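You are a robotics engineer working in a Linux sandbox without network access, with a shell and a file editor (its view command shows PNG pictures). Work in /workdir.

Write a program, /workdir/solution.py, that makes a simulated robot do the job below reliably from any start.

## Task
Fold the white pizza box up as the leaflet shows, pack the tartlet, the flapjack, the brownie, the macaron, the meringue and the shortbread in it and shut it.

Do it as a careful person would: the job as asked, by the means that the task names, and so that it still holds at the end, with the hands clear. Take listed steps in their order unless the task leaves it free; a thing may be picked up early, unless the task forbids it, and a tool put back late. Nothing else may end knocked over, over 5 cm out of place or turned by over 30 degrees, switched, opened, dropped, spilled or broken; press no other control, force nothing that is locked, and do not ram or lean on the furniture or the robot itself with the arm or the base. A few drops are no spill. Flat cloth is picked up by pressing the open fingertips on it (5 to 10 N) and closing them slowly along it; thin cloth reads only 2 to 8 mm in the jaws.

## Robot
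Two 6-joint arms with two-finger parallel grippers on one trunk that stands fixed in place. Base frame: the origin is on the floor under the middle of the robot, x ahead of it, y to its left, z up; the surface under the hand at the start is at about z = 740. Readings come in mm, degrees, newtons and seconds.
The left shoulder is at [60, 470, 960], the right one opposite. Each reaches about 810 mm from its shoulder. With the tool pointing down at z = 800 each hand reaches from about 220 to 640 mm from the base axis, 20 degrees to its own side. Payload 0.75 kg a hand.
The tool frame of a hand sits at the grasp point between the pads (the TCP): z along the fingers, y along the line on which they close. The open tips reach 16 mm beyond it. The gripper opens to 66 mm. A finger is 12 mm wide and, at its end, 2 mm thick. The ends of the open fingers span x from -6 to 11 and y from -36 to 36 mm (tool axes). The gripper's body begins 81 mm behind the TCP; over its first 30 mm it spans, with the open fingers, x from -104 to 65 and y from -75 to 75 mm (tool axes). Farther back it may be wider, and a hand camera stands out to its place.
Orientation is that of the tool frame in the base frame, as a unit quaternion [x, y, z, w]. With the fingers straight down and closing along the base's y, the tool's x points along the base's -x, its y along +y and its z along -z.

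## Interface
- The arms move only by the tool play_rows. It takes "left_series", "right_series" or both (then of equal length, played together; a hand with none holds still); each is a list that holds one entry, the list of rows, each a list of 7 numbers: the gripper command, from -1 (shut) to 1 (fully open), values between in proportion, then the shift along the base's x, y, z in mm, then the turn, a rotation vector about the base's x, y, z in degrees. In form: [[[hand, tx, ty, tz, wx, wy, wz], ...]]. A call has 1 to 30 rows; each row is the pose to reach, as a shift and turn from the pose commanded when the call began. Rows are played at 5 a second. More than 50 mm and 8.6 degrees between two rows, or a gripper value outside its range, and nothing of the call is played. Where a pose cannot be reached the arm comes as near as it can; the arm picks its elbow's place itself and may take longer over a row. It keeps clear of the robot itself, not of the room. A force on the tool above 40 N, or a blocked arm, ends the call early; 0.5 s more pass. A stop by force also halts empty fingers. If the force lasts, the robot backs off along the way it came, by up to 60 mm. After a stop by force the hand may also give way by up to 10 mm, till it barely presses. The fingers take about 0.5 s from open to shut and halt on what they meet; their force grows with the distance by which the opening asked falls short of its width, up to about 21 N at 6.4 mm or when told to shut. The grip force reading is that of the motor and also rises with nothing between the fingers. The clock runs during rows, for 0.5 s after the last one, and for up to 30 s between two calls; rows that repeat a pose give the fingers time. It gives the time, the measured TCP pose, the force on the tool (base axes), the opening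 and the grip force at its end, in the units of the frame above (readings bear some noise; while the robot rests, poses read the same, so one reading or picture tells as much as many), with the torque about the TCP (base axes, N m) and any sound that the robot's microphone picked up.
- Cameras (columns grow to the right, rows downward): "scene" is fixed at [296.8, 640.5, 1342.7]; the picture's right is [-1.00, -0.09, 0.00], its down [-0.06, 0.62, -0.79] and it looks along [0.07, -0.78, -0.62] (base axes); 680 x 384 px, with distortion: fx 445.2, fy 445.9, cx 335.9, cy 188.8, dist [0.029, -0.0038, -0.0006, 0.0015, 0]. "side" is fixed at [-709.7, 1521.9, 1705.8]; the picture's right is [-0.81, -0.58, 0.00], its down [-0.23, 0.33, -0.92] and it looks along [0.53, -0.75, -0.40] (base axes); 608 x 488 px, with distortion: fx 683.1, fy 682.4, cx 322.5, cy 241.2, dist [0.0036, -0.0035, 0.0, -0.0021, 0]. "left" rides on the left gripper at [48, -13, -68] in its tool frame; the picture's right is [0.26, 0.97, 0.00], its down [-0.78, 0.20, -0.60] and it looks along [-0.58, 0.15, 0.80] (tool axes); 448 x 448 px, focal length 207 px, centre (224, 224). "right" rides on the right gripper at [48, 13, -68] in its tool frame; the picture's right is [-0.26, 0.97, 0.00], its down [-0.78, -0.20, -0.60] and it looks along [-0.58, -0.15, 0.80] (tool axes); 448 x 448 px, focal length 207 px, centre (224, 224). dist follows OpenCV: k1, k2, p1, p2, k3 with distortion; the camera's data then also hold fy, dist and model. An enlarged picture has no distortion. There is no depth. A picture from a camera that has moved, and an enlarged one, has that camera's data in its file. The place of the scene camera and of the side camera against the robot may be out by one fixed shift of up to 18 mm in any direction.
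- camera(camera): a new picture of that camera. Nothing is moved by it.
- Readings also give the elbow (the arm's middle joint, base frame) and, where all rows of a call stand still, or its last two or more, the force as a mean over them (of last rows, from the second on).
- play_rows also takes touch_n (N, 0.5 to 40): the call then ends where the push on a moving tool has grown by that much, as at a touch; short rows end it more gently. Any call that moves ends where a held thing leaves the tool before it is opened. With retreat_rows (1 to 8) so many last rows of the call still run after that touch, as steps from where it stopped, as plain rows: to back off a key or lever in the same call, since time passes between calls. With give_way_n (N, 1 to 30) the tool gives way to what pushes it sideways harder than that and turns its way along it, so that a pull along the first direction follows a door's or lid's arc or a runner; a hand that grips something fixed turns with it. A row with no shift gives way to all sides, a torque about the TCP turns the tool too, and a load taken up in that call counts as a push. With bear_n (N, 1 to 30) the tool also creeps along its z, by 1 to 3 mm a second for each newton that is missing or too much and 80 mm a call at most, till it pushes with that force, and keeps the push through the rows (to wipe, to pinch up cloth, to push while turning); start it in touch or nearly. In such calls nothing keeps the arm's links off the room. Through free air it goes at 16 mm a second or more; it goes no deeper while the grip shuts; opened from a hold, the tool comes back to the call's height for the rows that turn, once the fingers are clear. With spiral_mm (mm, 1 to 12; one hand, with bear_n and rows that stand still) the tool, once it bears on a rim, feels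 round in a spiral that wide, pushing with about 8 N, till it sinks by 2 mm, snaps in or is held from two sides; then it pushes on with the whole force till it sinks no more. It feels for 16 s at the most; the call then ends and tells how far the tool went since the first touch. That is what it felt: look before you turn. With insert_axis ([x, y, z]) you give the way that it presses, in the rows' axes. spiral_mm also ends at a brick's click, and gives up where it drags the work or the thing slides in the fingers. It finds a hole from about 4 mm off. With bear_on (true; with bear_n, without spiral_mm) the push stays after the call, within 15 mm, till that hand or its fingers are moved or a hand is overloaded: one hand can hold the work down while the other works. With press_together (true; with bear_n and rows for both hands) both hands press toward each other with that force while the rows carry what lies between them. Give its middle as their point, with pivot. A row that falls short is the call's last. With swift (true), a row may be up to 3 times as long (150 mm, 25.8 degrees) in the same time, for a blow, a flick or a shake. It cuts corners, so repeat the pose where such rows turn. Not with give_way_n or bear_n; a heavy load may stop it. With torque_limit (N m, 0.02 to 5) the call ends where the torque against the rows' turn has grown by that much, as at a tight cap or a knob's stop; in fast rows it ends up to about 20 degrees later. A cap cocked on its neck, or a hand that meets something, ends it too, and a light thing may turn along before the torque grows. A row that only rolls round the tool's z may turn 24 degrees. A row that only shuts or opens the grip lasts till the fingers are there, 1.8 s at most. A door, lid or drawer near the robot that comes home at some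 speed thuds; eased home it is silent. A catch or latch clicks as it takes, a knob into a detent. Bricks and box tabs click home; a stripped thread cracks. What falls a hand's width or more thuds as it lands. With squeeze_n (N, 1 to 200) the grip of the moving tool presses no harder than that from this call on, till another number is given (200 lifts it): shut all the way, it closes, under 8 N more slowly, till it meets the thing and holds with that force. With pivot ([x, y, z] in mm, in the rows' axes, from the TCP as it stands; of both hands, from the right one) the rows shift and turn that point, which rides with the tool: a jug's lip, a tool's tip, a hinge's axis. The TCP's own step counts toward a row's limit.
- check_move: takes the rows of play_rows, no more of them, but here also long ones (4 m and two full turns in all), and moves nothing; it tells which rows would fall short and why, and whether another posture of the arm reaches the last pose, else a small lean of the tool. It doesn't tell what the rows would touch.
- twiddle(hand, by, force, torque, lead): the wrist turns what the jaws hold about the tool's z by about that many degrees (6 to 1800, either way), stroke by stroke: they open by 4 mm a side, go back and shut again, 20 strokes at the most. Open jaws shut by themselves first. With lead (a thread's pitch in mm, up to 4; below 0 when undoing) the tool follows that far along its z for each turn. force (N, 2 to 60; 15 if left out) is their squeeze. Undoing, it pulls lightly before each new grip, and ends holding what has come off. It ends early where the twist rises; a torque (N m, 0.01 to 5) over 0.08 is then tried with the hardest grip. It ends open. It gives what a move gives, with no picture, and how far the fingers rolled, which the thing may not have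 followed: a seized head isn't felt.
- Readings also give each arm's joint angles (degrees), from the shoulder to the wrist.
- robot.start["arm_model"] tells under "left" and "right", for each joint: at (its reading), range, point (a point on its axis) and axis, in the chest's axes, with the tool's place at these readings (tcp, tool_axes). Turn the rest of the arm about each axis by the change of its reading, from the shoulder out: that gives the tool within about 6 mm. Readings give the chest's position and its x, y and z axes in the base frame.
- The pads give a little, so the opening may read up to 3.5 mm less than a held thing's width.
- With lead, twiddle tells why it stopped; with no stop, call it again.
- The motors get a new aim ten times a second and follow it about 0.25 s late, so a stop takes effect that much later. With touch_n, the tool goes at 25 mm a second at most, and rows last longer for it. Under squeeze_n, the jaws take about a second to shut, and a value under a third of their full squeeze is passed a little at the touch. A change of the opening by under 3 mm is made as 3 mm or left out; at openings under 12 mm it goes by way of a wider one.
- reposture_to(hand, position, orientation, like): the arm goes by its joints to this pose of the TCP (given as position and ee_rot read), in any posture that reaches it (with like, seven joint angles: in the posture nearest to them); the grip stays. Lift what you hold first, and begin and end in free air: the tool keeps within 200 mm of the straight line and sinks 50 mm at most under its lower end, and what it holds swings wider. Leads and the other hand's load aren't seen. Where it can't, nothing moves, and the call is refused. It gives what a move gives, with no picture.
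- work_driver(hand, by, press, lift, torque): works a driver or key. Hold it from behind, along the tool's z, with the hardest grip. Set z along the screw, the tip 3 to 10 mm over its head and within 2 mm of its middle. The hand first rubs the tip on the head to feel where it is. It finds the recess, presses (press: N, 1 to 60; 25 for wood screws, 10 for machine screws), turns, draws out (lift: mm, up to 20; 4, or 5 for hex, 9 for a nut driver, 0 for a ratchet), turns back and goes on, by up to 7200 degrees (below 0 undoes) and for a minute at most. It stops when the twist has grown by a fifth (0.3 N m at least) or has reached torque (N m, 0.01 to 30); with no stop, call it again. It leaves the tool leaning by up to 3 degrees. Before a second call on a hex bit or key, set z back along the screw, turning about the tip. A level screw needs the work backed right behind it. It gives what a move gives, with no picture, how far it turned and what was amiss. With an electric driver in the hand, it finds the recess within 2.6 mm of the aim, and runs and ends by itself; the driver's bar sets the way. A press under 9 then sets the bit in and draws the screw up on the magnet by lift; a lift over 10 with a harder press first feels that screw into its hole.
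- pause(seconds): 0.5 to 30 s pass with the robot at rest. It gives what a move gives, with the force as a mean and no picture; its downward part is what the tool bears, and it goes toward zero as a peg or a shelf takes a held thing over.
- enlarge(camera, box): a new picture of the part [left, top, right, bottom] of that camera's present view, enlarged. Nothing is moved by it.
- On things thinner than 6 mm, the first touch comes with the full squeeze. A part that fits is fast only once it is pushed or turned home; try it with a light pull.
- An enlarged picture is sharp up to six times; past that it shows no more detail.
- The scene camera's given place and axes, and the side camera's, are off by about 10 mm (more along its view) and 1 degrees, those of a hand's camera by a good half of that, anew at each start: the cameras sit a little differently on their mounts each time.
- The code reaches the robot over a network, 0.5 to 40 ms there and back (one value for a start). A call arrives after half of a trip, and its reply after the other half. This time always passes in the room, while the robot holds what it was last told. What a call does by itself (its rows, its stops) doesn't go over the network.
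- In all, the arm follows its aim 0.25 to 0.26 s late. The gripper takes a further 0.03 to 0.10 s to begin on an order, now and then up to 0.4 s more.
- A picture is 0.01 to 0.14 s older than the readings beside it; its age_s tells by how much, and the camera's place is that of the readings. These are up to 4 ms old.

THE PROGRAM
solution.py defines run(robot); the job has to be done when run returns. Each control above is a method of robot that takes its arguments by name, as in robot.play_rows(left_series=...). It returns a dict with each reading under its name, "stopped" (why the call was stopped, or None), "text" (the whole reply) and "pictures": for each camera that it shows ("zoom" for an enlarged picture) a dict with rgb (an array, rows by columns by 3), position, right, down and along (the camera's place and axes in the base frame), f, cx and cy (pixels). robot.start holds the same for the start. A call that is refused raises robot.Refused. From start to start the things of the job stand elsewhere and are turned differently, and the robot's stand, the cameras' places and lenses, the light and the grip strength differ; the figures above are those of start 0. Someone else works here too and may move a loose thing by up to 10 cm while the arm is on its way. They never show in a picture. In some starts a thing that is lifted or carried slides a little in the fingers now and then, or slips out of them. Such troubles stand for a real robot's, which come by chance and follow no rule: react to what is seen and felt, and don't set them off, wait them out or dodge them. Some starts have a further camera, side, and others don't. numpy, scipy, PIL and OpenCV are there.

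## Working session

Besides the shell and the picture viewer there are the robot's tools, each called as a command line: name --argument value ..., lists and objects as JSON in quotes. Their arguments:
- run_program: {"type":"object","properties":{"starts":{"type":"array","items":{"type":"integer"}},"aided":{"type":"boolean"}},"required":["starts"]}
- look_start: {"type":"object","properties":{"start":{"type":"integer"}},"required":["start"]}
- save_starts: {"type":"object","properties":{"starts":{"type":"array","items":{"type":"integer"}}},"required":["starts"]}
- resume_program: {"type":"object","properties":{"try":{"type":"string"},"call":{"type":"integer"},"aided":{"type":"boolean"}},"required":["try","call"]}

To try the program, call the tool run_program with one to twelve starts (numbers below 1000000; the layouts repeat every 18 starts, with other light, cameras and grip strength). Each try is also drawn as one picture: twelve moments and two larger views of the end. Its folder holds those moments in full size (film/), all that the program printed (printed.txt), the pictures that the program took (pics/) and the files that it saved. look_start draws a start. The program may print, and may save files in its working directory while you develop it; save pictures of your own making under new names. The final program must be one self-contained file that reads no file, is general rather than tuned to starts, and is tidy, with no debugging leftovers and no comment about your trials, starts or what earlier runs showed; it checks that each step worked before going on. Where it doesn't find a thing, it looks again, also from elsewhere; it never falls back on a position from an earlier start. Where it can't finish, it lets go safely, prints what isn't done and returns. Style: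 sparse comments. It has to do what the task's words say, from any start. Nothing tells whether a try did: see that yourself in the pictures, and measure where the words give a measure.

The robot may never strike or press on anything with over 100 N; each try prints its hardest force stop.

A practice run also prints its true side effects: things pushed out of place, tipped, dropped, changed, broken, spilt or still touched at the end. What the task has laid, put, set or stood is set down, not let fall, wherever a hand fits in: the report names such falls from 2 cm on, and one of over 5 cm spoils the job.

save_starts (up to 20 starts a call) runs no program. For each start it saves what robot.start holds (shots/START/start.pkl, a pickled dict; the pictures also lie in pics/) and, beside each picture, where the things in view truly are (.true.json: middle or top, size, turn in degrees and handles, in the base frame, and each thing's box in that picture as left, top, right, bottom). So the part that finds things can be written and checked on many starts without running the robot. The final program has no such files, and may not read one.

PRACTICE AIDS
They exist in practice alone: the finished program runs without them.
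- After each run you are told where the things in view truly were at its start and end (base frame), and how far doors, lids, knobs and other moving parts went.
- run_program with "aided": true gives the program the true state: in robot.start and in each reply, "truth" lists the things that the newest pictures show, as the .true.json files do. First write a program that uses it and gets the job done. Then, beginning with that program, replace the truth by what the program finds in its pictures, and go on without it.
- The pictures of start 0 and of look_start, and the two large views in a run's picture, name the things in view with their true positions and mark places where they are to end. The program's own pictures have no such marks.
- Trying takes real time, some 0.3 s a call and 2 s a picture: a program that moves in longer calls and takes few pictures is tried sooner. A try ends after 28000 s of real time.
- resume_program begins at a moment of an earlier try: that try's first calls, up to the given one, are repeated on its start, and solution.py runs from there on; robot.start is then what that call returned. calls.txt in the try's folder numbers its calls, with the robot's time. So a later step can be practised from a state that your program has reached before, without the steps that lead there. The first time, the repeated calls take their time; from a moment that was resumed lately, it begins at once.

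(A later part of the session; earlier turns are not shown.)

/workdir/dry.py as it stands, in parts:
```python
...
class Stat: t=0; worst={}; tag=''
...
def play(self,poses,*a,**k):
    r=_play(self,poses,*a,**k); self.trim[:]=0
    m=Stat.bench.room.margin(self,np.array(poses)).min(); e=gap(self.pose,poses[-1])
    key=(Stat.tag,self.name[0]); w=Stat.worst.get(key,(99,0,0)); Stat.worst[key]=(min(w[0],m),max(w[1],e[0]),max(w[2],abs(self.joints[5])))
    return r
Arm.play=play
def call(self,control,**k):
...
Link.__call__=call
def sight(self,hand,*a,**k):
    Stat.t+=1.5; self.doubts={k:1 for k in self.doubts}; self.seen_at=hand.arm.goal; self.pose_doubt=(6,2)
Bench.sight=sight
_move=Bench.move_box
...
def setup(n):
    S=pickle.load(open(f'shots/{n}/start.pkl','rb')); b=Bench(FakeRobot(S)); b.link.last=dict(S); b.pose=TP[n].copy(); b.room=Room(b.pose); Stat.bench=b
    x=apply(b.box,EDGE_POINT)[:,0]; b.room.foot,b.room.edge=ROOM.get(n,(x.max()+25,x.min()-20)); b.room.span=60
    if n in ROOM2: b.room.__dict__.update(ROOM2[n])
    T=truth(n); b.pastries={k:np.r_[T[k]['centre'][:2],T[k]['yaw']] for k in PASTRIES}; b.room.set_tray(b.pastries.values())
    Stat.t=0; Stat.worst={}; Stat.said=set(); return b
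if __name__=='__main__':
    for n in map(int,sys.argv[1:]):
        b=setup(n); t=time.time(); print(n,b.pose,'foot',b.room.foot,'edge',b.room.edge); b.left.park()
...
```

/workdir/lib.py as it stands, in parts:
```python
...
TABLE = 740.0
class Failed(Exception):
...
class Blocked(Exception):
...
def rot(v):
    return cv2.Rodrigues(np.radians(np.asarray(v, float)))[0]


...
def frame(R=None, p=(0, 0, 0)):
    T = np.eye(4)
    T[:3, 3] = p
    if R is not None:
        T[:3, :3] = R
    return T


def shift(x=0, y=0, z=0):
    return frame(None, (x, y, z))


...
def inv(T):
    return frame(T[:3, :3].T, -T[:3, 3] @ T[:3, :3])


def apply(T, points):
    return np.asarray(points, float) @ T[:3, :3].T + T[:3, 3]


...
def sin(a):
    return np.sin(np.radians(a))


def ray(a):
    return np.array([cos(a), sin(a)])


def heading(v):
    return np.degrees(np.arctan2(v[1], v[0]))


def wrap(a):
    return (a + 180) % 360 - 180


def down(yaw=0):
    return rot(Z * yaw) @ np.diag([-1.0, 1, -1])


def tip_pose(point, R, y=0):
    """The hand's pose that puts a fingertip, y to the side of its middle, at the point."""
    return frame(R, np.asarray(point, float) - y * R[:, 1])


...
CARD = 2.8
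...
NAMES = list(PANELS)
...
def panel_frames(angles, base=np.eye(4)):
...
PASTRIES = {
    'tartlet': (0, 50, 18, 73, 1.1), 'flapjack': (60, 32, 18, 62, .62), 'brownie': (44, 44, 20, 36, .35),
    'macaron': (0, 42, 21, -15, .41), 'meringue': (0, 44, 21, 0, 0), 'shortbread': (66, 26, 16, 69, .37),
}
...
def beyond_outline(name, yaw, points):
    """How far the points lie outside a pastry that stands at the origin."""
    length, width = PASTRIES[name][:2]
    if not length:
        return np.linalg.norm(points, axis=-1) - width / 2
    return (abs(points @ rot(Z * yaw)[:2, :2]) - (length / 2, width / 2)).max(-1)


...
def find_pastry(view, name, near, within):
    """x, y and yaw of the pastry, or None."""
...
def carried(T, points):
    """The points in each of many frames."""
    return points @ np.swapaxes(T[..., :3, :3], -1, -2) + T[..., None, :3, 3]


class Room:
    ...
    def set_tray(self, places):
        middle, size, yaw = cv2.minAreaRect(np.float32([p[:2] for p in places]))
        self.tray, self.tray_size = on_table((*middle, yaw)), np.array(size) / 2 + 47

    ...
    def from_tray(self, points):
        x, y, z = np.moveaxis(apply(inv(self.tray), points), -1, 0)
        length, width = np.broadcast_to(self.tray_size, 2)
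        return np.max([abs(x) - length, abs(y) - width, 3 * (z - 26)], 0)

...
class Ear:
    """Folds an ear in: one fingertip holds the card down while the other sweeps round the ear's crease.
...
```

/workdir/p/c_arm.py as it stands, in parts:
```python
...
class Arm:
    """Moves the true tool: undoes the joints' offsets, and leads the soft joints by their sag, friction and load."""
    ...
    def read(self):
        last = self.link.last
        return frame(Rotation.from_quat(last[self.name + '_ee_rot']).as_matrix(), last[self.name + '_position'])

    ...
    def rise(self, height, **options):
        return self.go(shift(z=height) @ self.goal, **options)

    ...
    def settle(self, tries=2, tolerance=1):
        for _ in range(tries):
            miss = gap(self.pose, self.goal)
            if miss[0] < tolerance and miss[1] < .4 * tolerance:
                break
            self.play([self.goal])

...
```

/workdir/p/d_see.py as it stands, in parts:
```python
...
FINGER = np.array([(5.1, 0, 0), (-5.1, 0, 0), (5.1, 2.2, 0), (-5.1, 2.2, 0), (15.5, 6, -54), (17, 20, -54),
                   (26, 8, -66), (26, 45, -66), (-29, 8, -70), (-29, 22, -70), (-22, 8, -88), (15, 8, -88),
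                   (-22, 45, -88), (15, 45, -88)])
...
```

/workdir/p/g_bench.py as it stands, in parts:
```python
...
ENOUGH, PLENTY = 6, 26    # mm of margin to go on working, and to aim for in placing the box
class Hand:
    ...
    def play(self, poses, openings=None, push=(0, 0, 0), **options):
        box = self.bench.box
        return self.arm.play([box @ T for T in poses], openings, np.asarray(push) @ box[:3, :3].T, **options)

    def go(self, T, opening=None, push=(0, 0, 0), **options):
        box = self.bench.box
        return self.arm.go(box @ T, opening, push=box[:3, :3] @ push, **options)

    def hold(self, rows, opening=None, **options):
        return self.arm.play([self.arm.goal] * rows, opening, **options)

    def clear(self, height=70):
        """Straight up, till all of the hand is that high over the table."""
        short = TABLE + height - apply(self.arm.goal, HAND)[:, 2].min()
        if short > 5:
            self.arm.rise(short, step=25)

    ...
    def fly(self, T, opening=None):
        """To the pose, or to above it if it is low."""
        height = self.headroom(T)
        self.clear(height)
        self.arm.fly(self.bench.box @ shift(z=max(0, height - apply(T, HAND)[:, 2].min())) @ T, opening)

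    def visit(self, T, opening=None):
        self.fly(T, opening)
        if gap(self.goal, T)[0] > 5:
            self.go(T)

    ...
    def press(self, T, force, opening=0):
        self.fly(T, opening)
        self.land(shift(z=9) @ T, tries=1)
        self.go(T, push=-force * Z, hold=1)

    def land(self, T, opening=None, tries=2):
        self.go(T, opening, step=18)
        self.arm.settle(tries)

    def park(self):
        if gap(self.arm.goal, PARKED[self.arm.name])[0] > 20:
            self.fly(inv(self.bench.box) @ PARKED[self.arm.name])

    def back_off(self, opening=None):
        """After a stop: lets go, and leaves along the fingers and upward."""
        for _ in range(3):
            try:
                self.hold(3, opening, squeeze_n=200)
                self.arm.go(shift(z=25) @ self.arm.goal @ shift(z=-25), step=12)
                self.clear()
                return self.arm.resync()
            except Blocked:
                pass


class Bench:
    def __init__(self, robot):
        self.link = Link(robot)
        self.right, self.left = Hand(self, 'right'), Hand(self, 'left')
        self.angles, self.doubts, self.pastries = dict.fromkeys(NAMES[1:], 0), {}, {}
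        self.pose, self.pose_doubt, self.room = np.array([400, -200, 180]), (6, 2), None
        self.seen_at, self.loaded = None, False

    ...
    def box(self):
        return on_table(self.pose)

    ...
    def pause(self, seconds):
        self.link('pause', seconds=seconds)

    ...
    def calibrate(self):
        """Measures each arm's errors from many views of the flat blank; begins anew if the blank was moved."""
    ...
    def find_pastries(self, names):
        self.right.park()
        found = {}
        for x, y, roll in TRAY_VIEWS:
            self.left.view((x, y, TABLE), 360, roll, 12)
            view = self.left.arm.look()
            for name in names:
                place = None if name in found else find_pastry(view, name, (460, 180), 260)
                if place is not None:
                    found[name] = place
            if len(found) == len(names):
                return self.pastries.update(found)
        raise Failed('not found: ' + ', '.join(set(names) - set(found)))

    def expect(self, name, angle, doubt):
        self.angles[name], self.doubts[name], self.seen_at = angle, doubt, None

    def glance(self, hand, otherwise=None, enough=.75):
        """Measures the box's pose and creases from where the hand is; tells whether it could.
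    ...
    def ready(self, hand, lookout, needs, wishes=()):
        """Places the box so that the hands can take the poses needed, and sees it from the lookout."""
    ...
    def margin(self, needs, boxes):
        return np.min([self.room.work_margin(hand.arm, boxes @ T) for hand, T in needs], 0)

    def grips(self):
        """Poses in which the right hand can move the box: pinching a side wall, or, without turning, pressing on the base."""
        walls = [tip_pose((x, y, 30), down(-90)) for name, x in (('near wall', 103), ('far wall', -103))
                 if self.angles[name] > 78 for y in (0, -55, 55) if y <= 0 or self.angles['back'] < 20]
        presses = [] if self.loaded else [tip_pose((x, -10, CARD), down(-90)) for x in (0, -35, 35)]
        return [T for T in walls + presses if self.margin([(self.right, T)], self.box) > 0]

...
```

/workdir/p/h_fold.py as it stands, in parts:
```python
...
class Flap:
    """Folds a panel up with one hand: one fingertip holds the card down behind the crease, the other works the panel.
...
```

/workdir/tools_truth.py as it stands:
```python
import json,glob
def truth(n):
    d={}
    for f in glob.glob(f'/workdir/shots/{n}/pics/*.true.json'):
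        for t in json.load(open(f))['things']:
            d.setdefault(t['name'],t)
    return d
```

```bash
cd /workdir; cat > p/i_front.py <<'E'


# ---------------------------------------------------------------- the double front wall

PIN = tip_pose((-15, 45, CARD + 1.7), rot(-X * 20) @ down(-90))
RIM = tip_pose((-70, -99.5, 52), rot(-Y * 12) @ rot(-X * 15) @ down(-90))
ROLL_OVER = [(24, 74, 30, 30), (34, 63, 30, 42), (38, 50, 30, 48), (39, 44, 28, 48), (34, 34, 26, 46), (32, 28, 20, 42),
             (28, 22, 14, 36), (24, 16, 8, 30), (20, 12, 2, 24), (14, 10, 0, 18), (11, 10, 0, 12)]
LATCHED, SPRUNG = {'front': 90, 'rim': 80, 'inner': 99.5}, {'front': 50, 'rim': 40, 'inner': 64}
INNER, OUTER = -1, 1


class Front:
    """The left hand raises the front wall and rolls the inner wall over it, while the right holds the box down.
    A stance is one fingertip's y (from the front crease) and z, and the hand's tilt and opening."""

    def __init__(self, bench):
        self.bench, self.hand, self.holder = bench, bench.left, bench.right
        self.x, self.finger, self.level = 15, OUTER, 0
        self.lookout = self.pose(-90, 150, 20, 65)
        self.lift_needs = [(self.holder, PIN)] + [(self.hand, self.pose(y, z, 27, 60)) for y, z in ((-112, 1), (-18, 44))]
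        self.x, self.finger = 52, INNER
        self.pinch = self.pose(9, 10, 0, 8.6, 27)
        self.needs = [(self.holder, PIN), (self.holder, RIM), (self.hand, self.pinch), (self.hand, self.pose(*ROLL_OVER[-1]))]

    def pose(self, y, z, tilt, opening, lean=0):
        R = rot(X * tilt) @ rot(Y * lean) @ down(180)
        return tip_pose((self.x, y - 106.6, z + self.level), R, self.finger * opening / 2)

    @property
    def tip(self):
        return self.hand.tip(self.finger)[1:] + (106.6, -self.level)

    def begin(self, x, finger, *stance):
        self.x, self.finger, self.stance = x, finger, np.array(stance, float)
        self.holder.press(PIN, 24, 60)
        self.hand.fly(self.pose(*stance), stance[3])
        self.hand.land(self.pose(*stance))

    def follow(self, stances, push=None, gain=0):
        """Goes through the stances; with a gain, it pushes the harder next time the more the fingertip lags."""
        path, self.push = [], self.push if push is None else np.array(push, float)
        for stance in stances:
            stance = np.r_[stance, self.stance[len(stance):]]
            n = int(max(1, *np.ceil(abs(stance - self.stance) / (7, 7, 5, 10))))
            path += list(np.linspace(self.stance, stance, n + 1)[1:])
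            self.stance = stance
        self.hand.play([self.pose(*s) for s in path], [s[3] for s in path], (.001, *self.push), finger=self.finger)
        self.push = np.clip(self.push + gain * (self.stance[:2] - self.tip), -18, 18)

    def lift(self):
        """Wipes the front edge upward till it stands off the table, then gets under it and creases the front wall."""
        self.begin(15, OUTER, -110, 8, 27, 60)
        self.follow([(-110, 1)] * 2, (0, -7))
        self.level += self.tip[1] - 1
        for k in range(4):
            self.follow([(-105, 1), (-96, 1), (-96, 1)], (4, -7))
            self.follow([(-94, 1)] * 2, (8, -5))
            if self.tip[0] > -93:
                self.follow([(-80, 2), (-66, 6)], (6, -2))
                self.follow([(-56, 16), (-46, 28), (-30, 40), (-18, 44), (-18, 44)], (5, 3))
                self.follow([(-50, 40), (-90, 40)], (0, 0))
                break
            self.follow([(-99, 3), (-99, 6), (-98.5, 10), (-98, 14), (-97, 18), (-95, 22), (-92, 26), (-88, 30),
                         (-86 - k, 33)], (9, 0))
            self.bench.pause(3)
            self.follow([(-100, 20), (-110, 8)], (0, 0))
            self.follow([(-110, 1)] * 2, (0, -7))
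        self.hand.go(self.pose(-125, 70, 27, 60))

    def roll_over(self):
        angles, rest = self.bench.angles, ROLL_OVER
        if angles['rim'] + angles['inner'] < 60:
            self.begin(52, INNER, -104, 32, 30, 0)
            self.follow([(-75, 38), (-55, 52), (-35, 64), (-15, 76)], (3, 0))
            self.follow([(0, 80), (12, 80, 30, 14)], gain=.7)
        else:
            self.begin(52, INNER, -20, 82, 40, 65)
            self.follow([(10, 72), (47, 77)], (2, 0))
            rest = ROLL_OVER[2:]
        for stance in rest:
            self.follow([stance], gain=.5)

    def latch(self):
        """Pinches the two walls together, and presses on their top till the tabs click; tells whether they did."""
        hand, holder, clicks = self.hand, self.holder, 0
        hand.play([self.pose(9, 10, 0, 8.6)] * 6, 0, (0, 0, -2), squeeze_n=10)
        hand.go(self.pinch, turn=4, hold=1)
        holder.arm.rise(8)
        holder.go(shift(z=80) @ PIN, 0)
        rim = shift(y=np.clip(hand.pose[1, 3] + 103.7, -5, 5)) @ RIM
        holder.go(shift(z=30) @ rim)
        holder.land(shift(z=9) @ rim)
        for force in (12, 22, 27, 31):
            clicks += holder.go(rim, push=-force * Z, hold=1)['text'].count('click')
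            if clicks > 1:
                break
        holder.go(shift(z=20) @ rim)
        holder.go(shift(z=100) @ PIN)
        hand.go(self.pose(20, 14, 0, 34, 10), 34, hold=1, squeeze_n=200)
        hand.go(self.pose(26, 100, 0, 50), 50, step=18)
        return clicks > 0

    def fold(self, wishes):
        bench = self.bench
        for _ in range(8):
            if bench.angles['front'] > 84 and bench.angles['rim'] + bench.angles['inner'] > 168:
                return
            flat = bench.angles['front'] < 20
            bench.ready(self.hand, self.lookout, *((self.lift_needs, self.needs) if flat else (self.needs, wishes)))
            before = {name: bench.angles[name] for name in LATCHED}
            try:
                if flat:
                    self.lift()
                    likely, otherwise = {'front': 34, 'rim': 15, 'inner': 7}, before
                else:
                    self.roll_over()
                    likely, otherwise = (LATCHED, SPRUNG) if self.latch() else (SPRUNG, LATCHED)
                self.holder.clear()
            except Blocked:
                self.holder.back_off(60)
                self.hand.back_off(60)
                likely, otherwise = (before, SPRUNG) if flat else (SPRUNG, LATCHED)
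            for name, doubt in (('front', 8), ('rim', 2), ('inner', 10)):
                bench.expect(name, likely[name], doubt)
            for side in ('near ', 'far '):
                bench.expect(side + 'wall', 88 if likely is LATCHED else bench.angles[side + 'wall'], 4)
                bench.expect(side + 'front ear', 89 if likely is LATCHED else 70, 6)
            bench.pose_doubt = (10, 3)
            self.holder.park()
            self.hand.visit(self.lookout, 65)
            bench.sight(self.hand, otherwise)
        raise Failed('the front wall would not latch')
E
cat > p/j_lid.py <<'E'


# ---------------------------------------------------------------- the lid

HOLD = tip_pose((10, -30, CARD + 2), rot(Y * 8) @ rot(X * 24) @ down(-105))
FROM_FRONT = rot(Y * 10) @ rot(X * 40) @ down(90)
ON_WALL, BEFORE_WALL = tip_pose((0, -103, 53), FROM_FRONT), tip_pose((0, -150, 95), FROM_FRONT)
OVER_WALL = tip_pose((0, -170, 150), rot(X * 15) @ down(90))


def on_lid(panel, y, z, **angles):
    return apply(panel_frames(angles)[panel], (0, y, z))


def behind(back, lid, off=4, y=None):
    """The pose in which shut fingers push on the lid's outside: the nearer to its crease, the more that is bent."""
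    point = on_lid('lid', y or np.interp(lid, (14, 35, 62), (335, 290, 215)), -off, back=back, lid=lid)
    return tip_pose(np.maximum(point, (0, -np.inf, 6)), rot(-X * np.interp(back + lid, (50, 110, 150), (46, 20, 10))) @ down(-90))


class Lid:
    """The right hand works the back wall and the lid, while the left holds the box or tucks the flap in."""

    def __init__(self, bench):
        self.bench, self.hand, self.helper = bench, bench.right, bench.left
        self.raise_needs = [(self.helper, HOLD)] + [(self.hand, T) for T in (
            self.by_flap(0), self.by_flap(56), behind(0, 0, y=400), behind(45, 10), behind(90, 30))]
        self.shut_needs = [(self.helper, ON_WALL), (self.helper, BEFORE_WALL)] + [(self.hand, T) for T in (
            behind(35, 10, 60), behind(88, 14), behind(90, 62), behind(90, 90))]

    def by_flap(self, back, y=377):
        flap = self.bench.angles['flap'] or 77
        return tip_pose(on_lid('flap', y, CARD / 2, back=back, flap=flap), rot(X * min(back + flap - 90, 50)) @ down(180))

    def push(self, *stations):
        """Moves the pushing fingers through pairs of angles of the back wall and the lid."""
        path = []
        for station in np.array(stations, float):
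            n = int(max(1, *np.ceil(abs(station - self.station) / (4.5, 2.5))))
            path += list(np.linspace(self.station, station, n + 1)[1:])
            self.station = station
        self.hand.play([behind(*station) for station in path + path[-1:]])

    def lift_by_flap(self):
        hand = self.hand
        hand.visit(self.by_flap(0, 440), 30)
        hand.land(self.by_flap(0))
        hand.hold(6, 0, squeeze_n=10)
        if hand.arm.width > 1:
            hand.play([self.by_flap(back) for back in np.linspace(3, 56, 18)])
            self.bench.pause(6)
            hand.play([self.by_flap(back) for back in np.linspace(54, 36, 5)])
        hand.hold(3, 60, squeeze_n=200)
        hand.arm.go(hand.arm.goal @ shift(z=-60), step=15)

    def push_upright(self):
        back = max(0, self.bench.angles['back'] - 10)
        self.hand.visit(behind(0, 0, y=400), 0)
        self.hand.go(behind(back, 0), step=15)
        self.station = np.array([back, 0])
        self.push((back + 5, 8), (90, 12), (90, 30))
        self.bench.pause(8)
        self.push((90, 14), (30, 8))
        self.hand.go(behind(30, 8, 70))

    def raise_up(self, wishes):
        bench = self.bench
        for _ in range(6):
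            back = bench.angles['back']
            if back > 24:
                return
            lookout = self.by_flap(0, 440) if back < 4.5 else tip_pose((0, 330, 200), down(-90))
            bench.ready(self.hand, shift(z=60) @ lookout, self.raise_needs, wishes)
            try:
                self.helper.press(HOLD, 22)
                if back < 4.5:
                    self.lift_by_flap()
                    bench.expect('back', 11, 5)
                    bench.expect('lid', 1, 3)
                    self.hand.visit(tip_pose((0, 330, 200), down(-90)), 65)
                    bench.glance(self.hand)
                if bench.angles['back'] > 4.5 and bench.seen_at is not None:
                    self.push_upright()
                    bench.expect('back', 38, 8)
                    bench.expect('lid', 11, 6)
                self.helper.arm.rise(10)
            except Blocked:
                self.hand.back_off(60)
                self.helper.back_off()
                bench.expect('back', 20, 12)
                bench.expect('lid', 5, 6)
            self.hand.park()
            self.helper.visit(OVER_WALL, 65)
            bench.sight(self.helper)
        raise Failed('the lid would not stay up')

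    @property
    def angle(self):
        return self.bench.angles['back'] + self.bench.angles['lid'] - 90

    def look(self, lid, doubt, flap=None, otherwise=None):
        """Measures the lid while it is held."""
        self.bench.expect('back', 90, 2)
        self.bench.expect('lid', lid, doubt)
        self.bench.expect('flap', flap or self.bench.angles['flap'], 4)
        for T in (BEFORE_WALL, shift(30, -40, 40) @ BEFORE_WALL):
            self.helper.go(T)
            if self.bench.glance(self.helper, otherwise, .62):
                return
        raise Blocked('the lid is not seen')

    def lower(self):
        back, lid = self.bench.angles['back'] - 3, self.bench.angles['lid']
        self.helper.press(ON_WALL, 14)
        self.hand.visit(behind(back, lid, 60), 0)
        self.hand.go(behind(back, lid), step=12)
        self.station = np.array([back, lid])
        self.push((88, max(14, lid + 3)), (90, max(62, lid + 3)))
        self.helper.go(shift(y=-6, z=12) @ ON_WALL, hold=1)
        self.look(self.station[1] - 4, 7)

    def bring_to(self, angle):
        for _ in range(4):
            miss = angle - self.angle
            if abs(miss) < 3.5:
                return
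            self.push(self.station + (0, np.clip(miss, -20, 14)))
            self.look(self.angle + np.clip(miss, -20, 14), 5)
        raise Blocked('the lid does not follow')

    def on_flap(self, lid, flap):
        angles = {'back': self.bench.angles['back'], 'lid': lid + 90 - self.bench.angles['back'], 'flap': flap}
        radius = min(28, on_lid('lid', 357.4, 0, **angles)[2] - 63)
        return tip_pose(on_lid('flap', 357.4 + radius, 0, **angles) - (0, 3.9, 3.3), FROM_FRONT)

    def tuck(self):
        """Holds the flap upright and follows it down into the box; tells whether it is inside."""
        lid, rest = self.angle, self.bench.angles['flap']
        self.helper.land(self.on_flap(lid, rest - 18), tries=1)
        self.helper.play([self.on_flap(lid, flap) for flap in np.linspace(rest - 14, 180 - lid, 9)], push=3 * Y)
        angles = np.linspace(lid, 81.5, int((81.5 - lid) / 4) + 2)
        for angle in angles[1:]:
            self.push(self.station + (0, angles[1] - lid))
            self.helper.go(self.on_flap(angle, 181 - angle), push=3 * Y, step=6, hold=1)
        self.helper.go(shift(y=-15, z=3) @ self.helper.goal, step=8)
        self.look(82, 5, 97, {'flap': rest})
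        return self.angle + self.bench.angles['flap'] > 168

    def press_home(self, seconds):
        for force in (4, 8, 12):
            self.hand.go(behind(90, 90, 2), push=-force * Z, step=4, hold=1)
        self.bench.pause(seconds)
        self.hand.go(behind(90, 78, 8), step=3)
        self.hand.go(behind(90, 90, 110))

    def shut(self):
        bench = self.bench
        for attempt in range(4):
            bench.ready(self.helper, OVER_WALL, self.shut_needs)
            try:
                if self.angle > 78:
                    self.hand.visit(behind(90, self.angle, 12), 0)
                else:
                    self.lower()
                    for _ in range(3):
                        self.bring_to(71)
                        if self.tuck():
                            break
                    else:
                        raise Blocked('the flap stays outside')
                self.press_home(12 if attempt == 0 else 30)
                likely, otherwise = {'back': 90, 'lid': 88, 'flap': 92}, {'back': 52, 'lid': 45, 'flap': 78}
            except Blocked:
                self.helper.back_off()
                self.hand.back_off()
                likely, otherwise = {'back': 52, 'lid': 42, 'flap': 78}, {'back': 90, 'lid': 86, 'flap': 92}
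            for name, angle in likely.items():
                bench.expect(name, angle, 4 if likely['back'] == 90 else 10)
            self.hand.park()
            self.helper.visit(OVER_WALL, 65)
            bench.sight(self.helper, otherwise)
            if self.angle > 86:
                return
        raise Failed('the lid would not stay shut')
E
cat > p/k_pack.py <<'E'


# ---------------------------------------------------------------- packing

SPOTS = {'tartlet': (-50, 16), 'flapjack': (4, 22), 'brownie': (54, 16),
         'macaron': (-54, -50), 'meringue': (2, -52), 'shortbread': (56, -46)}
TILTS = np.arange(0, 41, 5)
SQUEEZE = 4.5


def hand_surface(opening):
    finger = [(x, y, -h) for h in (0, 9, 18, 27, 40, 54)
              for x in (-5.1 - .345 * h, 5.1 + .2 * h) for y in (.12 * h, 2.2 + .33 * h)]
    fingers = np.r_[finger, FINGER[6:10]] + (0, opening / 2, 0)
    body = [(x, 30, -h) for x, h in ((43, 72), (60, 78), (77, 84), (-50, 90), (-70, 97), (-88, 100), (-107, 104))]
    half = np.r_[fingers, body]
    return np.r_[half, half * (1, -1, 1)]


def pastry_outline(name):
    length, width = PASTRIES[name][:2]
    ways = ray(np.arange(0, 360, 15)).T
    radii = width / 2 if not length else 1 / (abs(ways) / (length / 2, width / 2)).max(1, keepdims=True)
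    return np.c_[ways * radii, np.zeros(len(ways))]


def grasp_pose(grasp):
    """A grasp is the x and y of the pastry's middle, the z of its foot, and the hand's yaw, tilt and lean."""
    *point, yaw, tilt, lean = grasp
    height = 3 + 5.1 * sin(tilt) + 25 * abs(sin(lean))
    R = rot(Z * yaw) @ rot(-Y * tilt) @ rot(X * lean) @ down()
    return frame(R, point + Z * height + rot(Z * yaw) @ X * 6 * sin(tilt))


class Clutter:
    """How far points are from the box's walls and from the other pastries."""
    CORNER, SIZE = np.array([150, -500]), (640, 1000)

    def __init__(self, bench, without):
        cells = np.float32(np.indices(self.SIZE).transpose(1, 2, 0) + self.CORNER + .5)
        x, y = ((cells - bench.pose[:2]) @ rot(Z * bench.pose[2])[:2, :2]).transpose(2, 0, 1)
        self.walls = np.max([np.min([98.5 - abs(x), y + 96, 100 - y], 0), abs(x) - 106, -110 - y], 0)
        self.food = np.full(self.SIZE, 99.)
        for name, place in bench.places().items():
            if name != without:
                self.food = np.minimum(self.food, beyond_outline(name, place[2], cells - place[:2]))

    def clearance(self, points, from_walls=0):
        i, j = np.moveaxis(np.clip(points[..., :2] - self.CORNER, 0, np.array(self.SIZE) - 1).astype(int), -1, 0)
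        z = points[..., 2] - TABLE
        return np.minimum(np.maximum(self.walls[i, j] - from_walls, z - 53), np.maximum(self.food[i, j], z - 26)).min(-1)


class Packer:
    """Takes one pastry gently by its sides and sets it down in the box."""

    def __init__(self, bench, name):
        self.bench, self.name = bench, name
        self.length, self.width = PASTRIES[name][:2]
        self.opening, self.outline = min(66, self.width + 22), pastry_outline(name)

    def picks(self, arm, clutter):
        """For each tilt, the best score and grasp."""
        x, y, yaw = self.bench.pastries[self.name]
        foot = TABLE + 4 * (self.bench.room.from_tray(np.array([x, y, TABLE])) < 0)
        bearing, surface = heading((x, y) - arm.shoulder[:2]), hand_surface(self.opening)
        rolls = wrap(yaw - bearing + np.arange(0, 360, 15 if not self.length else 90 if self.length == self.width else 180))
        for tilt in TILTS:
            grasps = np.array([(x, y, foot, bearing + roll, tilt, lean) for roll in rolls[abs(rolls) < 115]
                               for lean in (0, -5, 5, -10, 10, -15, 15)])
            T = np.array([grasp_pose(grasp) for grasp in grasps])
            score = np.minimum(np.minimum(2 * clutter.clearance(carried(T, surface)), self.bench.room.margin(arm, T) + 6), 14)
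            score -= .4 * abs(grasps[:, 5]) + .01 * abs(grasps[:, 3] - bearing)
            yield score.max(), grasps[score.argmax()]

    def puts(self, arm, clutter, tilts=TILTS):
        """For each tilt, the best score and grasp for setting the pastry down."""
        spots = np.stack(np.meshgrid(np.arange(-72, 73, 4), np.arange(-72, 69, 4), [CARD]), -1).reshape(-1, 3)
        cost = .06 * np.linalg.norm(spots[:, :2] - SPOTS[self.name], axis=1)
        spots, surface = apply(self.bench.box, spots), hand_surface(self.width + 8)
        bearing = heading(self.bench.pose[:2] - arm.shoulder[:2])
        square = bearing + (self.bench.pose[2] - bearing + 45) % 90 - 45
        for tilt in tilts:
            best = -np.inf, None
            for yaw in square + np.arange(-45, 46, 15):
                own = clutter.clearance(spots[:, None] + self.outline @ rot(Z * yaw).T, 8) + 1
                k = np.argsort(cost - 2 * np.minimum(own, 5))[:400]
                T = np.tile(grasp_pose((0, 0, 0, yaw, tilt, 0)), (len(k), 1, 1))
                T[:, :3, 3] += spots[k]
                free = 2 * np.minimum(own[k], clutter.clearance(carried(T, surface)))
                score = np.minimum(np.minimum(free, self.bench.room.margin(arm, T) + 6), 10) - cost[k]
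                score -= abs(yaw - square) * (.04 if self.length else .005)
                if score.max() > best[0]:
                    best = score.max(), np.r_[spots[k[score.argmax()]], yaw, tilt, 0]
            yield best

    def plan(self):
        """The hand and the grasps; the pastry may be set down a little tilted."""
        clutter, plans = Clutter(self.bench, self.name), []
        for hand in (self.bench.left, self.bench.right):
            picks = list(self.picks(hand.arm, clutter))
            for score, put in self.puts(hand.arm, clutter):
                plans += [(other + score - .25 * abs(pick[4] - put[4]) - .04 * put[4], hand, pick, put)
                          for other, pick in picks if abs(pick[4] - put[4]) <= 20]
            best = max(plans, key=lambda plan: plan[0])
            if best[0] > 8:
                break
        if best[0] < -15:
            raise Failed(f'the {self.name} is out of reach')
        _, self.hand, self.pick, self.put = best

    def locate(self):
        """Finds the pastry anew: near where it was, else anywhere."""
        bench, near = self.bench, self.bench.places()[self.name]
        bench.right.park()
        for roll in (0, 60, -60):
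            bench.left.view((*near[:2], TABLE), 290, roll, 12)
            place = find_pastry(bench.left.arm.look(), self.name, near, 110)
            if place is not None:
                return bench.note(self.name, place)
        bench.find_pastries([self.name])

    def take(self):
        """Tells whether the pastry is in the fingers."""
        bench = self.bench
        self.plan()
        hand, arm = self.hand, self.hand.arm
        bench.other(hand).park()
        hand.visit(inv(bench.box) @ shift(z=95) @ grasp_pose(self.pick), 66)
        place = find_pastry(arm.look(), self.name, self.pick, 15)
        if place is None or np.linalg.norm(place[:2] - self.pick[:2]) > 20:
            return False
        self.pick[:2] = bench.pastries[self.name][:2] = place[:2]
        if self.length > self.width:
            self.pick[3] += (place[2] - self.pick[3] + 90) % 180 - 90
        T = grasp_pose(self.pick)
        arm.go(shift(z=25) @ T, self.opening, step=25)
        arm.settle(2, 1.5)
        arm.go(T, step=8)
        arm.settle(1, 1.5)
        hand.hold(9, 0, squeeze_n=SQUEEZE)
        if -10 < arm.width - self.width < 7:
            return True
        hand.hold(3, 66, squeeze_n=200)
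        arm.rise(50, step=15)
        return False

    def carry(self, start, end):
        """From grasp to grasp, no higher than needed; stays above the last."""
        clutter, surface = Clutter(self.bench, self.name), hand_surface(self.width)
        n = int(max(np.linalg.norm(end[:2] - start[:2]) / 18, abs(end - start)[3:].max() / 5)) + 2
        way, lifts, heights = np.linspace(start, end, n), np.arange(14, 90, 3), []
        for grasp in way:
            points = np.r_[apply(grasp_pose(grasp), surface), self.outline @ rot(Z * grasp[3]).T + grasp[:3] - 4 * Z]
            heights.append(lifts[np.argmax(clutter.clearance(points + lifts[:, None, None] * Z) > 7)])
        heights = [max(heights[max(k - 1, 0):k + 2]) for k in range(n)]
        poses = [shift(z=height) @ grasp_pose(grasp) for height, grasp in zip(heights, way)]
        self.hand.arm.go(poses[0], step=12)
        self.hand.arm.play(poses + poses[-1:])

    def set_down(self):
        bench, arm, start = self.bench, self.hand.arm, self.pick
        for _ in range(3):
            self.carry(start, self.put)
            start, before = self.put, bench.pose
            bench.glance(self.hand, enough=.6)
            if np.linalg.norm(bench.pose - before) < 4:
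                break
            self.put = next(self.puts(arm, Clutter(bench, self.name), [self.put[4]]))[1]
        T = grasp_pose(self.put)
        arm.go(shift(z=13) @ T, step=12)
        arm.settle(2, 1.5)
        arm.go(shift(z=-1) @ T, step=4, hold=1)
        if arm.width < self.width - 12:
            raise Blocked(f'the {self.name} has slipped out')
        self.hand.hold(3, arm.width + 9, squeeze_n=200)
        bench.note(self.name, self.put[[0, 1, 3]])
        arm.go(shift(z=12) @ arm.goal @ shift(z=-14), step=8)
        self.hand.clear()

    def recover(self):
        """After a stop: sets the pastry down where it came from if it is still held."""
        hand = self.hand
        if abs(hand.arm.width - self.width) < 12:
            try:
                hand.clear(75)
                hand.arm.go(shift(z=75) @ grasp_pose(self.pick), step=18, turn=5)
                hand.arm.go(grasp_pose(self.pick), step=8, hold=1)
            except Blocked:
                pass
        self.bench.note(self.name, np.r_[hand.arm.pose[:2, 3], 0], packed=False)
        hand.back_off(min(66, self.width + 12))

    def pack(self):
        for _ in range(8):
            if self.name in self.bench.packed:
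                return
            try:
                if self.take():
                    self.set_down()
                    continue
            except Blocked:
                self.recover()
            self.locate()
        raise Failed(f'the {self.name} could not be packed')


def pack_needs(bench, share=1):
    return [(bench.left, grasp_pose((x, y, CARD, 110, share * tilt, 0))) for x, y, tilt in ((-50, 16, 22), (-50, -50, 16))]
E
cat > p/y_run.py <<'E'


# ---------------------------------------------------------------- the job

EARS = ['near front ear', 'far front ear', 'far back ear', 'near back ear']


def needs_of(parts):
    return [need for part in parts for need in part.needs]


def look_round(bench):
    bench.calibrate()
    bench.find_pastries(list(PASTRIES))
    bench.room.set_tray(bench.pastries.values())


def fold_flaps(bench, names, wishes):
    """The one that is best in reach first."""
    flaps = [Flap(bench, name) for name in names]
    while flaps:
        flap = max(flaps, key=lambda flap: min(bench.margin(flap.needs, bench.box), PLENTY))
        flaps.remove(flap)
        flap.fold(needs_of(flaps) or wishes)


def raise_sides(bench):
    fold_flaps(bench, ['near wall', 'far wall'], needs_of(Ear(bench, name) for name in EARS))


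def fold_ears(bench):
    for k, name in enumerate(EARS):
        Ear(bench, name).fold(60, needs_of(Ear(bench, later) for later in EARS[k:]))


def fold_front(bench):
    Front(bench).fold(needs_of(Ear(bench, name) for name in EARS[2:]))


def fold_lid(bench):
    for name in EARS[2:]:
        Ear(bench, name).fold(80, needs_of(Ear(bench, name) for name in EARS[2:]))
    fold_flaps(bench, ['near wing', 'far wing', 'flap'], Lid(bench).raise_needs)


def raise_lid(bench):
    Lid(bench).raise_up(pack_needs(bench, .5))


def pack(bench):
    for _ in range(3):
        bench.ready(bench.left, OVER_WALL, pack_needs(bench), pack_needs(bench, .3) + Lid(bench).shut_needs)
        for name in PASTRIES:
            Packer(bench, name).pack()
        bench.check_packed()
        if len(bench.packed) == len(PASTRIES):
            return
    raise Failed('a pastry is not in the box')


def shut(bench):
    Lid(bench).shut()


STEPS = [('find the box and the pastries', look_round), ('raise the side walls', raise_sides),
         ('fold the ears in', fold_ears), ('fold and latch the front wall', fold_front),
         ('crease the wings and the flap', fold_lid), ('raise the back wall and the lid', raise_lid),
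         ('pack the pastries', pack), ('shut the lid', shut)]


def attempt(bench, step):
    for _ in range(3):
        try:
            return step(bench)
        except (Blocked, bench.link.robot.Refused) as trouble:
            why = trouble
            bench.let_go()
    raise Failed(why)


def run(robot):
    bench = Bench(robot)
    for k, (_, step) in enumerate(STEPS):
        try:
            attempt(bench, step)
        except Failed as why:
            print(f'Stopped: {why}. Not done: ' + '; '.join(title for title, _ in STEPS[k:]))
            return bench.let_go()
    bench.left.park()
    bench.right.park()
    print('The box is folded, packed and shut.')
E
python3 - <<'E'
def sub(f,a,b,n=1):
    s=open(f).read(); assert s.count(a)>=1,(f,a); open(f,'w').write(s.replace(a,b) if n==0 else s.replace(a,b,n))
g='p/g_bench.py'
sub(g,"""        self.angles, self.doubts, self.pastries = dict.fromkeys(NAMES[1:], 0), {}, {}
""","""        self.angles, self.doubts = dict.fromkeys(NAMES[1:], 0), {}
        self.pastries, self.packed = {}, {}    # x, y and yaw: in the base frame, and in the box's
""")
sub(g,"self.seen_at, self.loaded = None, False","self.seen_at = None")
sub(g,"if self.loaded else","if self.packed else")
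sub(g,"""                return self.pastries.update(found)
        raise Failed('not found: ' + ', '.join(set(names) - set(found)))
""","""                break
        for name, place in found.items():
            self.note(name, place)
        if len(found) < len(names):
            raise Failed('not found: ' + ', '.join(set(names) - set(found)))

    def note(self, name, place, packed=True):
        own = np.r_[apply(inv(self.box), (*place[:2], 0))[:2], place[2] - self.pose[2]]
        self.pastries[name] = np.array(place)
        self.packed.pop(name, None)
        if packed and abs(own[:2]).max() < 80:
            self.packed[name] = own

    def places(self):
        packed = {name: np.r_[apply(self.box, (*own[:2], 0))[:2], own[2] + self.pose[2]] for name, own in self.packed.items()}
        return {**self.pastries, **packed}

    def check_packed(self):
        \"\"\"Looks into the box, and for what isn't seen there, round it.\"\"\"
        missing = list(self.packed)
        for target, within in ((self.pose, 20), ((*self.room.tray[:2, 3], 0), 220)):
            self.left.view((*target[:2], TABLE), 300, aim=12)
            view = self.left.arm.look()
            for name in list(missing):
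                place = find_pastry(view, name, self.places()[name] if target is self.pose else target, within)
                if place is not None:
                    self.note(name, place)
                    missing.remove(name)
            if not missing:
                return

    def let_go(self):
        for hand in (self.left, self.right):
            hand.back_off(max(hand.arm.width + 8, 20))
        for hand in (self.left, self.right):
            try:
                hand.park()
            except Blocked:
                hand.back_off()
""")
sub(g,"""            except Blocked:
                pass


class Bench""","""            except (Blocked, self.bench.link.robot.Refused):
                pass


class Bench""")
E
python3 - <<'E'
import re
s=open('/workdir/dry.py').read()
s=s.replace("def sight(self,hand,*a,**k):\n    Stat.t+=1.5; self.doubts={k:1 for k in self.doubts}; self.seen_at=hand.arm.goal; self.pose_doubt=(6,2)\nBench.sight=sight",
"def sight(self,hand,*a,**k):\n    Stat.t+=1.5; self.doubts={k:1 for k in self.doubts}; self.seen_at=hand.arm.goal; self.pose_doubt=(6,2); return True\nBench.glance=sight")
s=s.replace("    return r\nArm.play=play","""    if Stat.pair:
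        o=[a for a in self.link.arms if a is not self][0]; tree=cKDTree(cloud(o,o.pose,o.width))
        d=min(tree.query(cloud(self,T,self.opening),distance_upper_bound=99)[0].min() for T in list(poses[::2])+[poses[-1]]) if np.linalg.norm(o.pose[:3,3]-poses[-1][:3,3])<450 else 99
        Stat.near[Stat.tag]=min(Stat.near.get(Stat.tag,(99,)),(round(min(d,99)),self.name[0],np.round(apply(inv(Stat.bench.box),poses[-1][:3,3])).astype(int).tolist()))
    return {'text':'click click'}
Arm.play=play
from scipy.spatial import cKDTree, ConvexHull
def fill(P,n):
    P=np.array(P,float); H=ConvexHull(P,qhull_options='QJ'); r=np.random.default_rng(0); t=P[H.simplices]; A=np.linalg.norm(np.cross(t[:,1]-t[:,0],t[:,2]-t[:,0]),axis=1)
    return np.r_[P,np.einsum('nk,nki->ni',r.dirichlet([.6]*3,n),t[r.choice(len(t),n,p=A/A.sum())])]
m2=lambda L:[(x,s*y,z) for x,y,z in L for s in (1,-1)]
FING=np.r_[fill(FINGER[:6],40),fill(FINGER[4:],100)]
BODY=np.r_[fill(m2([(26,30,-70),(77,30,-84),(77,20,-130),(26,30,-130)]),150),fill(m2([(0,78,-94),(0,78,-130),(-107,35,-106),(-107,20,-155),(-70,70,-110),(35,35,-230),(-35,35,-230),(35,40,-97)]),600)]
def cloud(arm,T,w):
    f=FING+(0,w/2,0); return apply(T,np.r_[f,f*(1,-1,1),BODY])
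Stat.pair=False; Stat.near={}
Arm.look=lambda s:None
Bench.check_packed=lambda s:None
lib.find_pastry=lambda v,name,near,w:Stat.bench.pastries[name].copy()
_take=Packer.take
def take(self): Stat.held=self.width; Stat.tag='pack'; return _take(self)
Packer.take=take
_plan=Packer.plan
def plan(self):
    _plan(self); b=self.bench; c=Clutter(b,self.name); a=self.hand.arm
    cl=lambda g,w:c.clearance(apply(grasp_pose(g),hand_surface(w)))
    Stat.plans.append('%s%s %d/%d/%d c%d m%d >(%d,%d) %d/%d c%d m%d'%(self.name[:2],'' if a.name=='left' else 'R',a.roll(grasp_pose(self.pick)),*self.pick[4:],cl(self.pick,self.opening),b.room.margin(a,grasp_pose(self.pick)),
        *apply(inv(b.box),self.put[:3])[:2].round(),wrap(self.put[3]-b.pose[2]+90),self.put[4],cl(self.put,self.width+8),b.room.margin(a,grasp_pose(self.put))))
Packer.plan=plan
Front.tip=property(lambda s:np.array([s.stance[0]+2*(s.stance[0]==-94),s.stance[1]]))""")
s=s.replace("Stat.t=0; Stat.worst={};","Stat.t=0; Stat.near={}; Stat.plans=[]; Stat.held=2.8; Stat.worst={};")
s=s.replace("""    for n in map(int,sys.argv[1:]):""","""    Stat.pair='pair' in sys.argv
    for n in map(int,[a for a in sys.argv[1:] if a.isdigit()]):""")
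s+="""        if Stat.pair: print('    near',{k:v for k,v in Stat.near.items() if v[0]<60})
        if 'plans' in sys.argv: print('    '+' | '.join(Stat.plans))
"""
open('/workdir/dry.py','w').write(s)
E
python3 dry.py 0 pair plans
```

```text
0 [ 452.1 -228.   185.4] foot 656 edge 270
    fold_front move [ 452. -228.  185.] -> [ 360. -140.  168.] [103. -55.  30.]
    near back ear move [ 360. -140.  168.] -> [ 410. -140.  168.] [103.   0.  30.]
    near wing move [ 410. -140.  168.] -> [ 410. -120.  186.] [103.   0.  30.]
    pack move [ 410. -120.  186.] -> [330. -40. 186.] [103.   0.  30.]
    sim 950 s, cpu 15 s {}
    near {'fold_front': (11, 'l', [52, -99, 12]), 'raise_lid': (59, 'r', [0, 38, 179]), 'shut': (47, 'l', [0, -97, 60])}
    ta -7/10/0 c19 m77 >(-48,16) -150/10 c6 m17 | fl -11/0/0 c35 m141 >(12,16) -180/0 c6 m4 | br 2/0/0 c18 m71 >(48,-40) -180/0 c6 m28 | ma -3/0/0 c20 m61 >(-52,-52) -180/0 c5 m39 | me -5/10/0 c19 m21 >(-8,-40) 135/10 c3 m60 | sh -5/10/0 c35 m13 >(60,20) -180/5 c5 m22
```

```bash
cd /workdir; python3 - <<'E'
def sub(f,a,b,n=1):
    s=open(f).read(); assert s.count(a)>=1,(f,a); open(f,'w').write(s.replace(a,b) if n==0 else s.replace(a,b,n))
sub('p/i_front.py',"rot(-X * 20) @ down(-90))","rot(-X * 20) @ down(100))")
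sub('p/i_front.py',"rot(-X * 15) @ down(-90))","rot(-X * 15) @ down(100))")
sub('p/k_pack.py',"self.bench.room.margin(arm, T) + 6), 10) - cost[k]","self.bench.room.margin(arm, T) + 8), 14) - cost[k]")
sub('p/k_pack.py',"2 * np.minimum(own, 5))","2 * np.minimum(own, 7))")
sub('dry.py',"T=truth(n); b.pastries={k:np.r_[T[k]['centre'][:2],T[k]['yaw']] for k in PASTRIES}","T=truth(n); b.pastries={k:np.r_[T[k]['centre'][:2],T[k]['yaw']] for k in PASTRIES if k in T}\n    for k in PASTRIES:\n        if k not in T: b.pastries[k]=np.r_[T['macaron']['centre'][:2]+np.array([-70,60]),0]; print('guess',k)\n    pass")
E
(python3 dry.py 0 1 2 3 4 5 6 7 8 pair plans > /tmp/d1.txt 2>&1 &  python3 dry.py 9 10 11 12 13 14 15 16 17 plans > /tmp/d2.txt 2>&1; wait); sed 's/  */ /g; s/\. / /g; s/\.\]/]/g' /tmp/d1.txt /tmp/d2.txt | grep -v "move" | cut -c1-420; grep -c move /tmp/d1.txt /tmp/d2.txt
```

```text
0 [ 452.1 -228 185.4] foot 656 edge 270
 sim 952 s, cpu 23 s {}
 near {'fold_front': (19, 'r', [-70, -98, 52]), 'raise_lid': (59, 'r', [0, 38, 179]), 'shut': (47, 'l', [0, -97, 60])}
 ta -7/10/0 c19 m77 >(-48,16) -135/10 c9 m15 | fl -11/5/0 c39 m113 >(16,20) -180/5 c9 m19 | br 2/0/0 c18 m71 >(44,-40) -180/0 c8 m32 | ma -3/0/0 c20 m61 >(-44,-52) -180/0 c9 m43 | me -5/30/0 c17 m47 >(60,52) 135/30 c9 m29 | sh -5/10/0 c35 m13 >(-12,-20) -180/10 c0 m61
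1 [ 383.3 -205.7 177.9] foot 561.4249151193483 edge 210.11104052324742
 near {'shut': (1, 'l', [0, -150, 95]), 'fold_front': (19, 'r', [-70, -98, 52]), 'raise_lid': (59, 'r', [0, 38, 179])}
 ta -3/15/0 c19 m24 >(-48,12) -150/15 c7 m8 | fl -79/10/0 c15 m92 >(12,12) -180/10 c7 m7 | br 32/0/0 c19 m124 >(16,-48) -180/0 c15 m9 | ma 0/0/0 c8 m56 >(-48,-52) -180/0 c6 m15 | me 24/35/0 c48 m8 >(56,44) 135/35 c7 m10 | sh -54/0/0 c99 m58 >(64,-44) -180/0 c1 m-5
2 [ 505 -362.6 153.4] foot 704 edge 318
 fold_front TIGHT [78, 3, 0, 0] box 3
 sim 976 s, cpu 20 s {('fold_front', 'l'): [-9, 0, 100]}
 near {'shut': (47, 'l', [0, -97, 60]), 'fold_front': (19, 'r', [-70, -98, 52]), 'raise_lid': (59, 'r', [0, 38, 179])}
 ta 6/35/0 c8 m11 >(-52,16) -135/35 c14 m35 | fl -69/30/0 c17 m10 >(8,20) -180/30 c7 m50 | br 26/30/0 c17 m17 >(44,-40) -180/20 c7 m43 | ma -2/5/0 c8 m18 >(-48,-48) -165/5 c7 m25 | me 9/35/0 c8 m45 >(56,60) 150/35 c7 m8 | sh -79/15/0 c13 m35 >(-4,-52) -180/15 c1 m71
3 [ 457.2 -160.7 172 ] foot 647.475058586935 edge 254.7723444840879
 sim 958 s, cpu 14 s {}
 near {'shut': (47, 'l', [0, -97, 60]), 'fold_front': (19, 'r', [-70, -98, 52]), 'raise_lid': (59, 'r', [0, 38, 179])}
 ta -8/35/0 c8 m18 >(-52,16) -135/35 c14 m14 | fl -10/25/0 c25 m8 >(8,20) -180/25 c6 m62 | br -16/10/0 c16 m15 >(44,-40) -180/10 c7 m26 | ma -5/5/0 c33 m24 >(-48,-48) -165/5 c7 m78 | me 3/15/0 c17 m98 >(56,48) 135/15 c7 m26 | sh -12/15/0 c96 m84 >(-4,-52) -180/15 c0 m74
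4 [ 428.4 -202.1 190.6] foot 588 edge 210
 sim 982 s, cpu 19 s {('pack', 'l'): [-2, 0, 86]}
 near {'shut': (47, 'l', [0, -97, 60]), 'fold_front': (19, 'r', [-70, -98, 52]), 'raise_lid': (59, 'r', [0, 38, 179])}
 ta 24/20/0 c15 m11 >(-48,16) -150/20 c9 m14 | fl 55/15/0 c47 m44 >(12,16) -180/15 c7 m17 | br -40/0/0 c19 m128 >(32,-44) -180/0 c15 m8 | ma 0/0/0 c16 m53 >(-44,-52) -180/0 c9 m6 | me 25/30/0 c13 m20 >(56,56) 150/30 c7 m10 | sh 38/15/0 c50 m49 >(64,8) 150/15 c2 m-2
5 [ 307.6 -118.3 186.4] foot 528 edge 150
 sim 958 s, cpu 17 s {('near wall', 'r'): [-3, 0, 57], ('pack', 'l'): [-1, 0, 104]}
 near {'shut': (47, 'l', [0, -97, 60]), 'fold_front': (19, 'r', [-70, -98, 52]), 'raise_lid': (59, 'r', [0, 38, 179])}
 ta -5/5/0 c20 m103 >(-48,16) -135/5 c8 m25 | fl -9/0/0 c35 m88 >(16,24) -180/0 c7 m31 | br 4/0/0 c16 m74 >(44,-36) -180/0 c8 m26 | ma -1/0/0 c20 m21 >(-44,-48) -180/0 c9 m63 | me -4/30/0 c17 m40 >(60,64) 135/30 c7 m33 | sh -5/35/0 c39 m11 >(0,-56) -180/35 c0 m45
6 [ 337.3 -252 188.8] foot 548.7940569277678 edge 150.5135657623929
 sim 992 s, cpu 18 s {('pack', 'l'): [-13, 9, 72]}
 near {'shut': (47, 'l', [0, -97, 60]), 'fold_front': (19, 'r', [-70, -98, 52]), 'raise_lid': (59, 'r', [0, 38, 179])}
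 ta -21/40/0 c3 m-5 >(-44,20) -150/40 c7 m9 | fl -20/30/-5 c20 m8 >(16,44) 150/30 c7 m9 | br -28/10/0 c16 m12 >(-12,-28) -165/10 c14 m6 | ma -2/0/0 c24 m16 >(-52,-60) 150/0 c4 m25 | me 4/0/0 c20 m60 >(40,-32) 135/0 c2 m-5 | sh -27/10/0 c63 m89 >(56,20) 165/10 c3 m-5
7 [ 376.3 -208.9 199.7] foot 594 edge 216
 near wall TIGHT [-6, 60, 94, 51] box -6
 near {'shut': (47, 'l', [0, -97, 60]), 'fold_front': (19, 'r', [-70, -98, 52]), 'raise_lid': (59, 'r', [0, 38, 179])}
 ta 5/15/0 c17 m35 >(-48,12) -150/15 c7 m12 | fl 35/15/0 c47 m35 >(16,20) -180/15 c8 m10 | br 37/0/0 c17 m93 >(24,-40) -180/0 c15 m8 | ma 1/0/0 c21 m128 >(-44,-48) -180/0 c9 m25 | me -25/35/0 c13 m24 >(60,56) 135/35 c7 m5 | sh 24/5/0 c26 m83 >(60,-4) -180/5 c2 m-5
8 [ 348.2 -148 179.1] foot 600 edge 212
 near {'shut': (47, 'l', [0, -97, 60]), 'fold_front': (19, 'r', [-70, -98, 52]), 'raise_lid': (59, 'r', [0, 38, 179])}
 ta 0/5/0 c18 m20 >(-48,16) -135/5 c8 m22 | fl -84/0/0 c43 m83 >(16,24) -180/0 c7 m27 | br 0/5/0 c19 m19 >(44,-36) -180/5 c8 m16 | ma 2/0/0 c8 m83 >(-44,-48) -180/0 c9 m61 | me -1/30/0 c17 m43 >(60,64) 135/30 c7 m33 | sh 82/10/0 c52 m73 >(-12,-16) -180/10 c0 m72
9 [ 437.7 -297.7 193.8] foot 675.6971616035594 edge 241.30947765863374
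 pack TIGHT [-2, 37] box -4
 sim 985 s, cpu 24 s {('pack', 'l'): [-2, 15, 118]}
 ta 1/25/0 c13 m64 >(-52,16) -150/25 c7 m6 | fl -53/20/0 c28 m85 >(8,16) -180/20 c7 m7 | br 34/5/0 c19 m36 >(24,-44) -180/5 c16 m6 | ma -4/10/0 c10 m112 >(-48,-48) -165/10 c8 m14 | me 2/20/0 c14 m68 >(60,-4) 135/20 c3 m7 | sh -76/35/0 c49 m35 >(64,56) 150/35 c6 m-1
10 [ 266.9 -232.8 172.8] foot 492 edge 110
 near wall TIGHT [-7, 63, 74, 54] box -1
 fold_front TIGHT [14, 30, 2, 3] box 7
Traceback (most recent call last):
 File "/workdir/dry.py", line 85, in <module>
 Stat.tag=step.__name__; step(b)
 ~~~~^^^
 File "/workdir/lib.py", line 2076, in pack
 Packer(bench, name).pack()
 ~~~~~~~~~~~~~~~~~~~~~~~~^^
 File "/workdir/lib.py", line 2012, in pack
 if self.take():
 ~~~~~~~~~^^
 File "/workdir/dry.py", line 41, in take
 def take(self): Stat.held=self.width; Stat.tag='pack'; return _take(self)
 ~~~~~^^^^^^
 File "/workdir/lib.py", line 1939, in take
 self.plan()
 ~~~~~~~~~^^
 File "/workdir/dry.py", line 45, in plan
 _plan(self); b=self.bench; c=Clutter(b,self.name); a=self.hand.arm
 ~~~~~^^^^^^
 File "/workdir/lib.py", line 1922, in plan
 raise Failed(f'the {self.name} is out of reach')
lib.Failed: the flapjack is out of reach
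/tmp/d1.txt:50
/tmp/d2.txt:20
```

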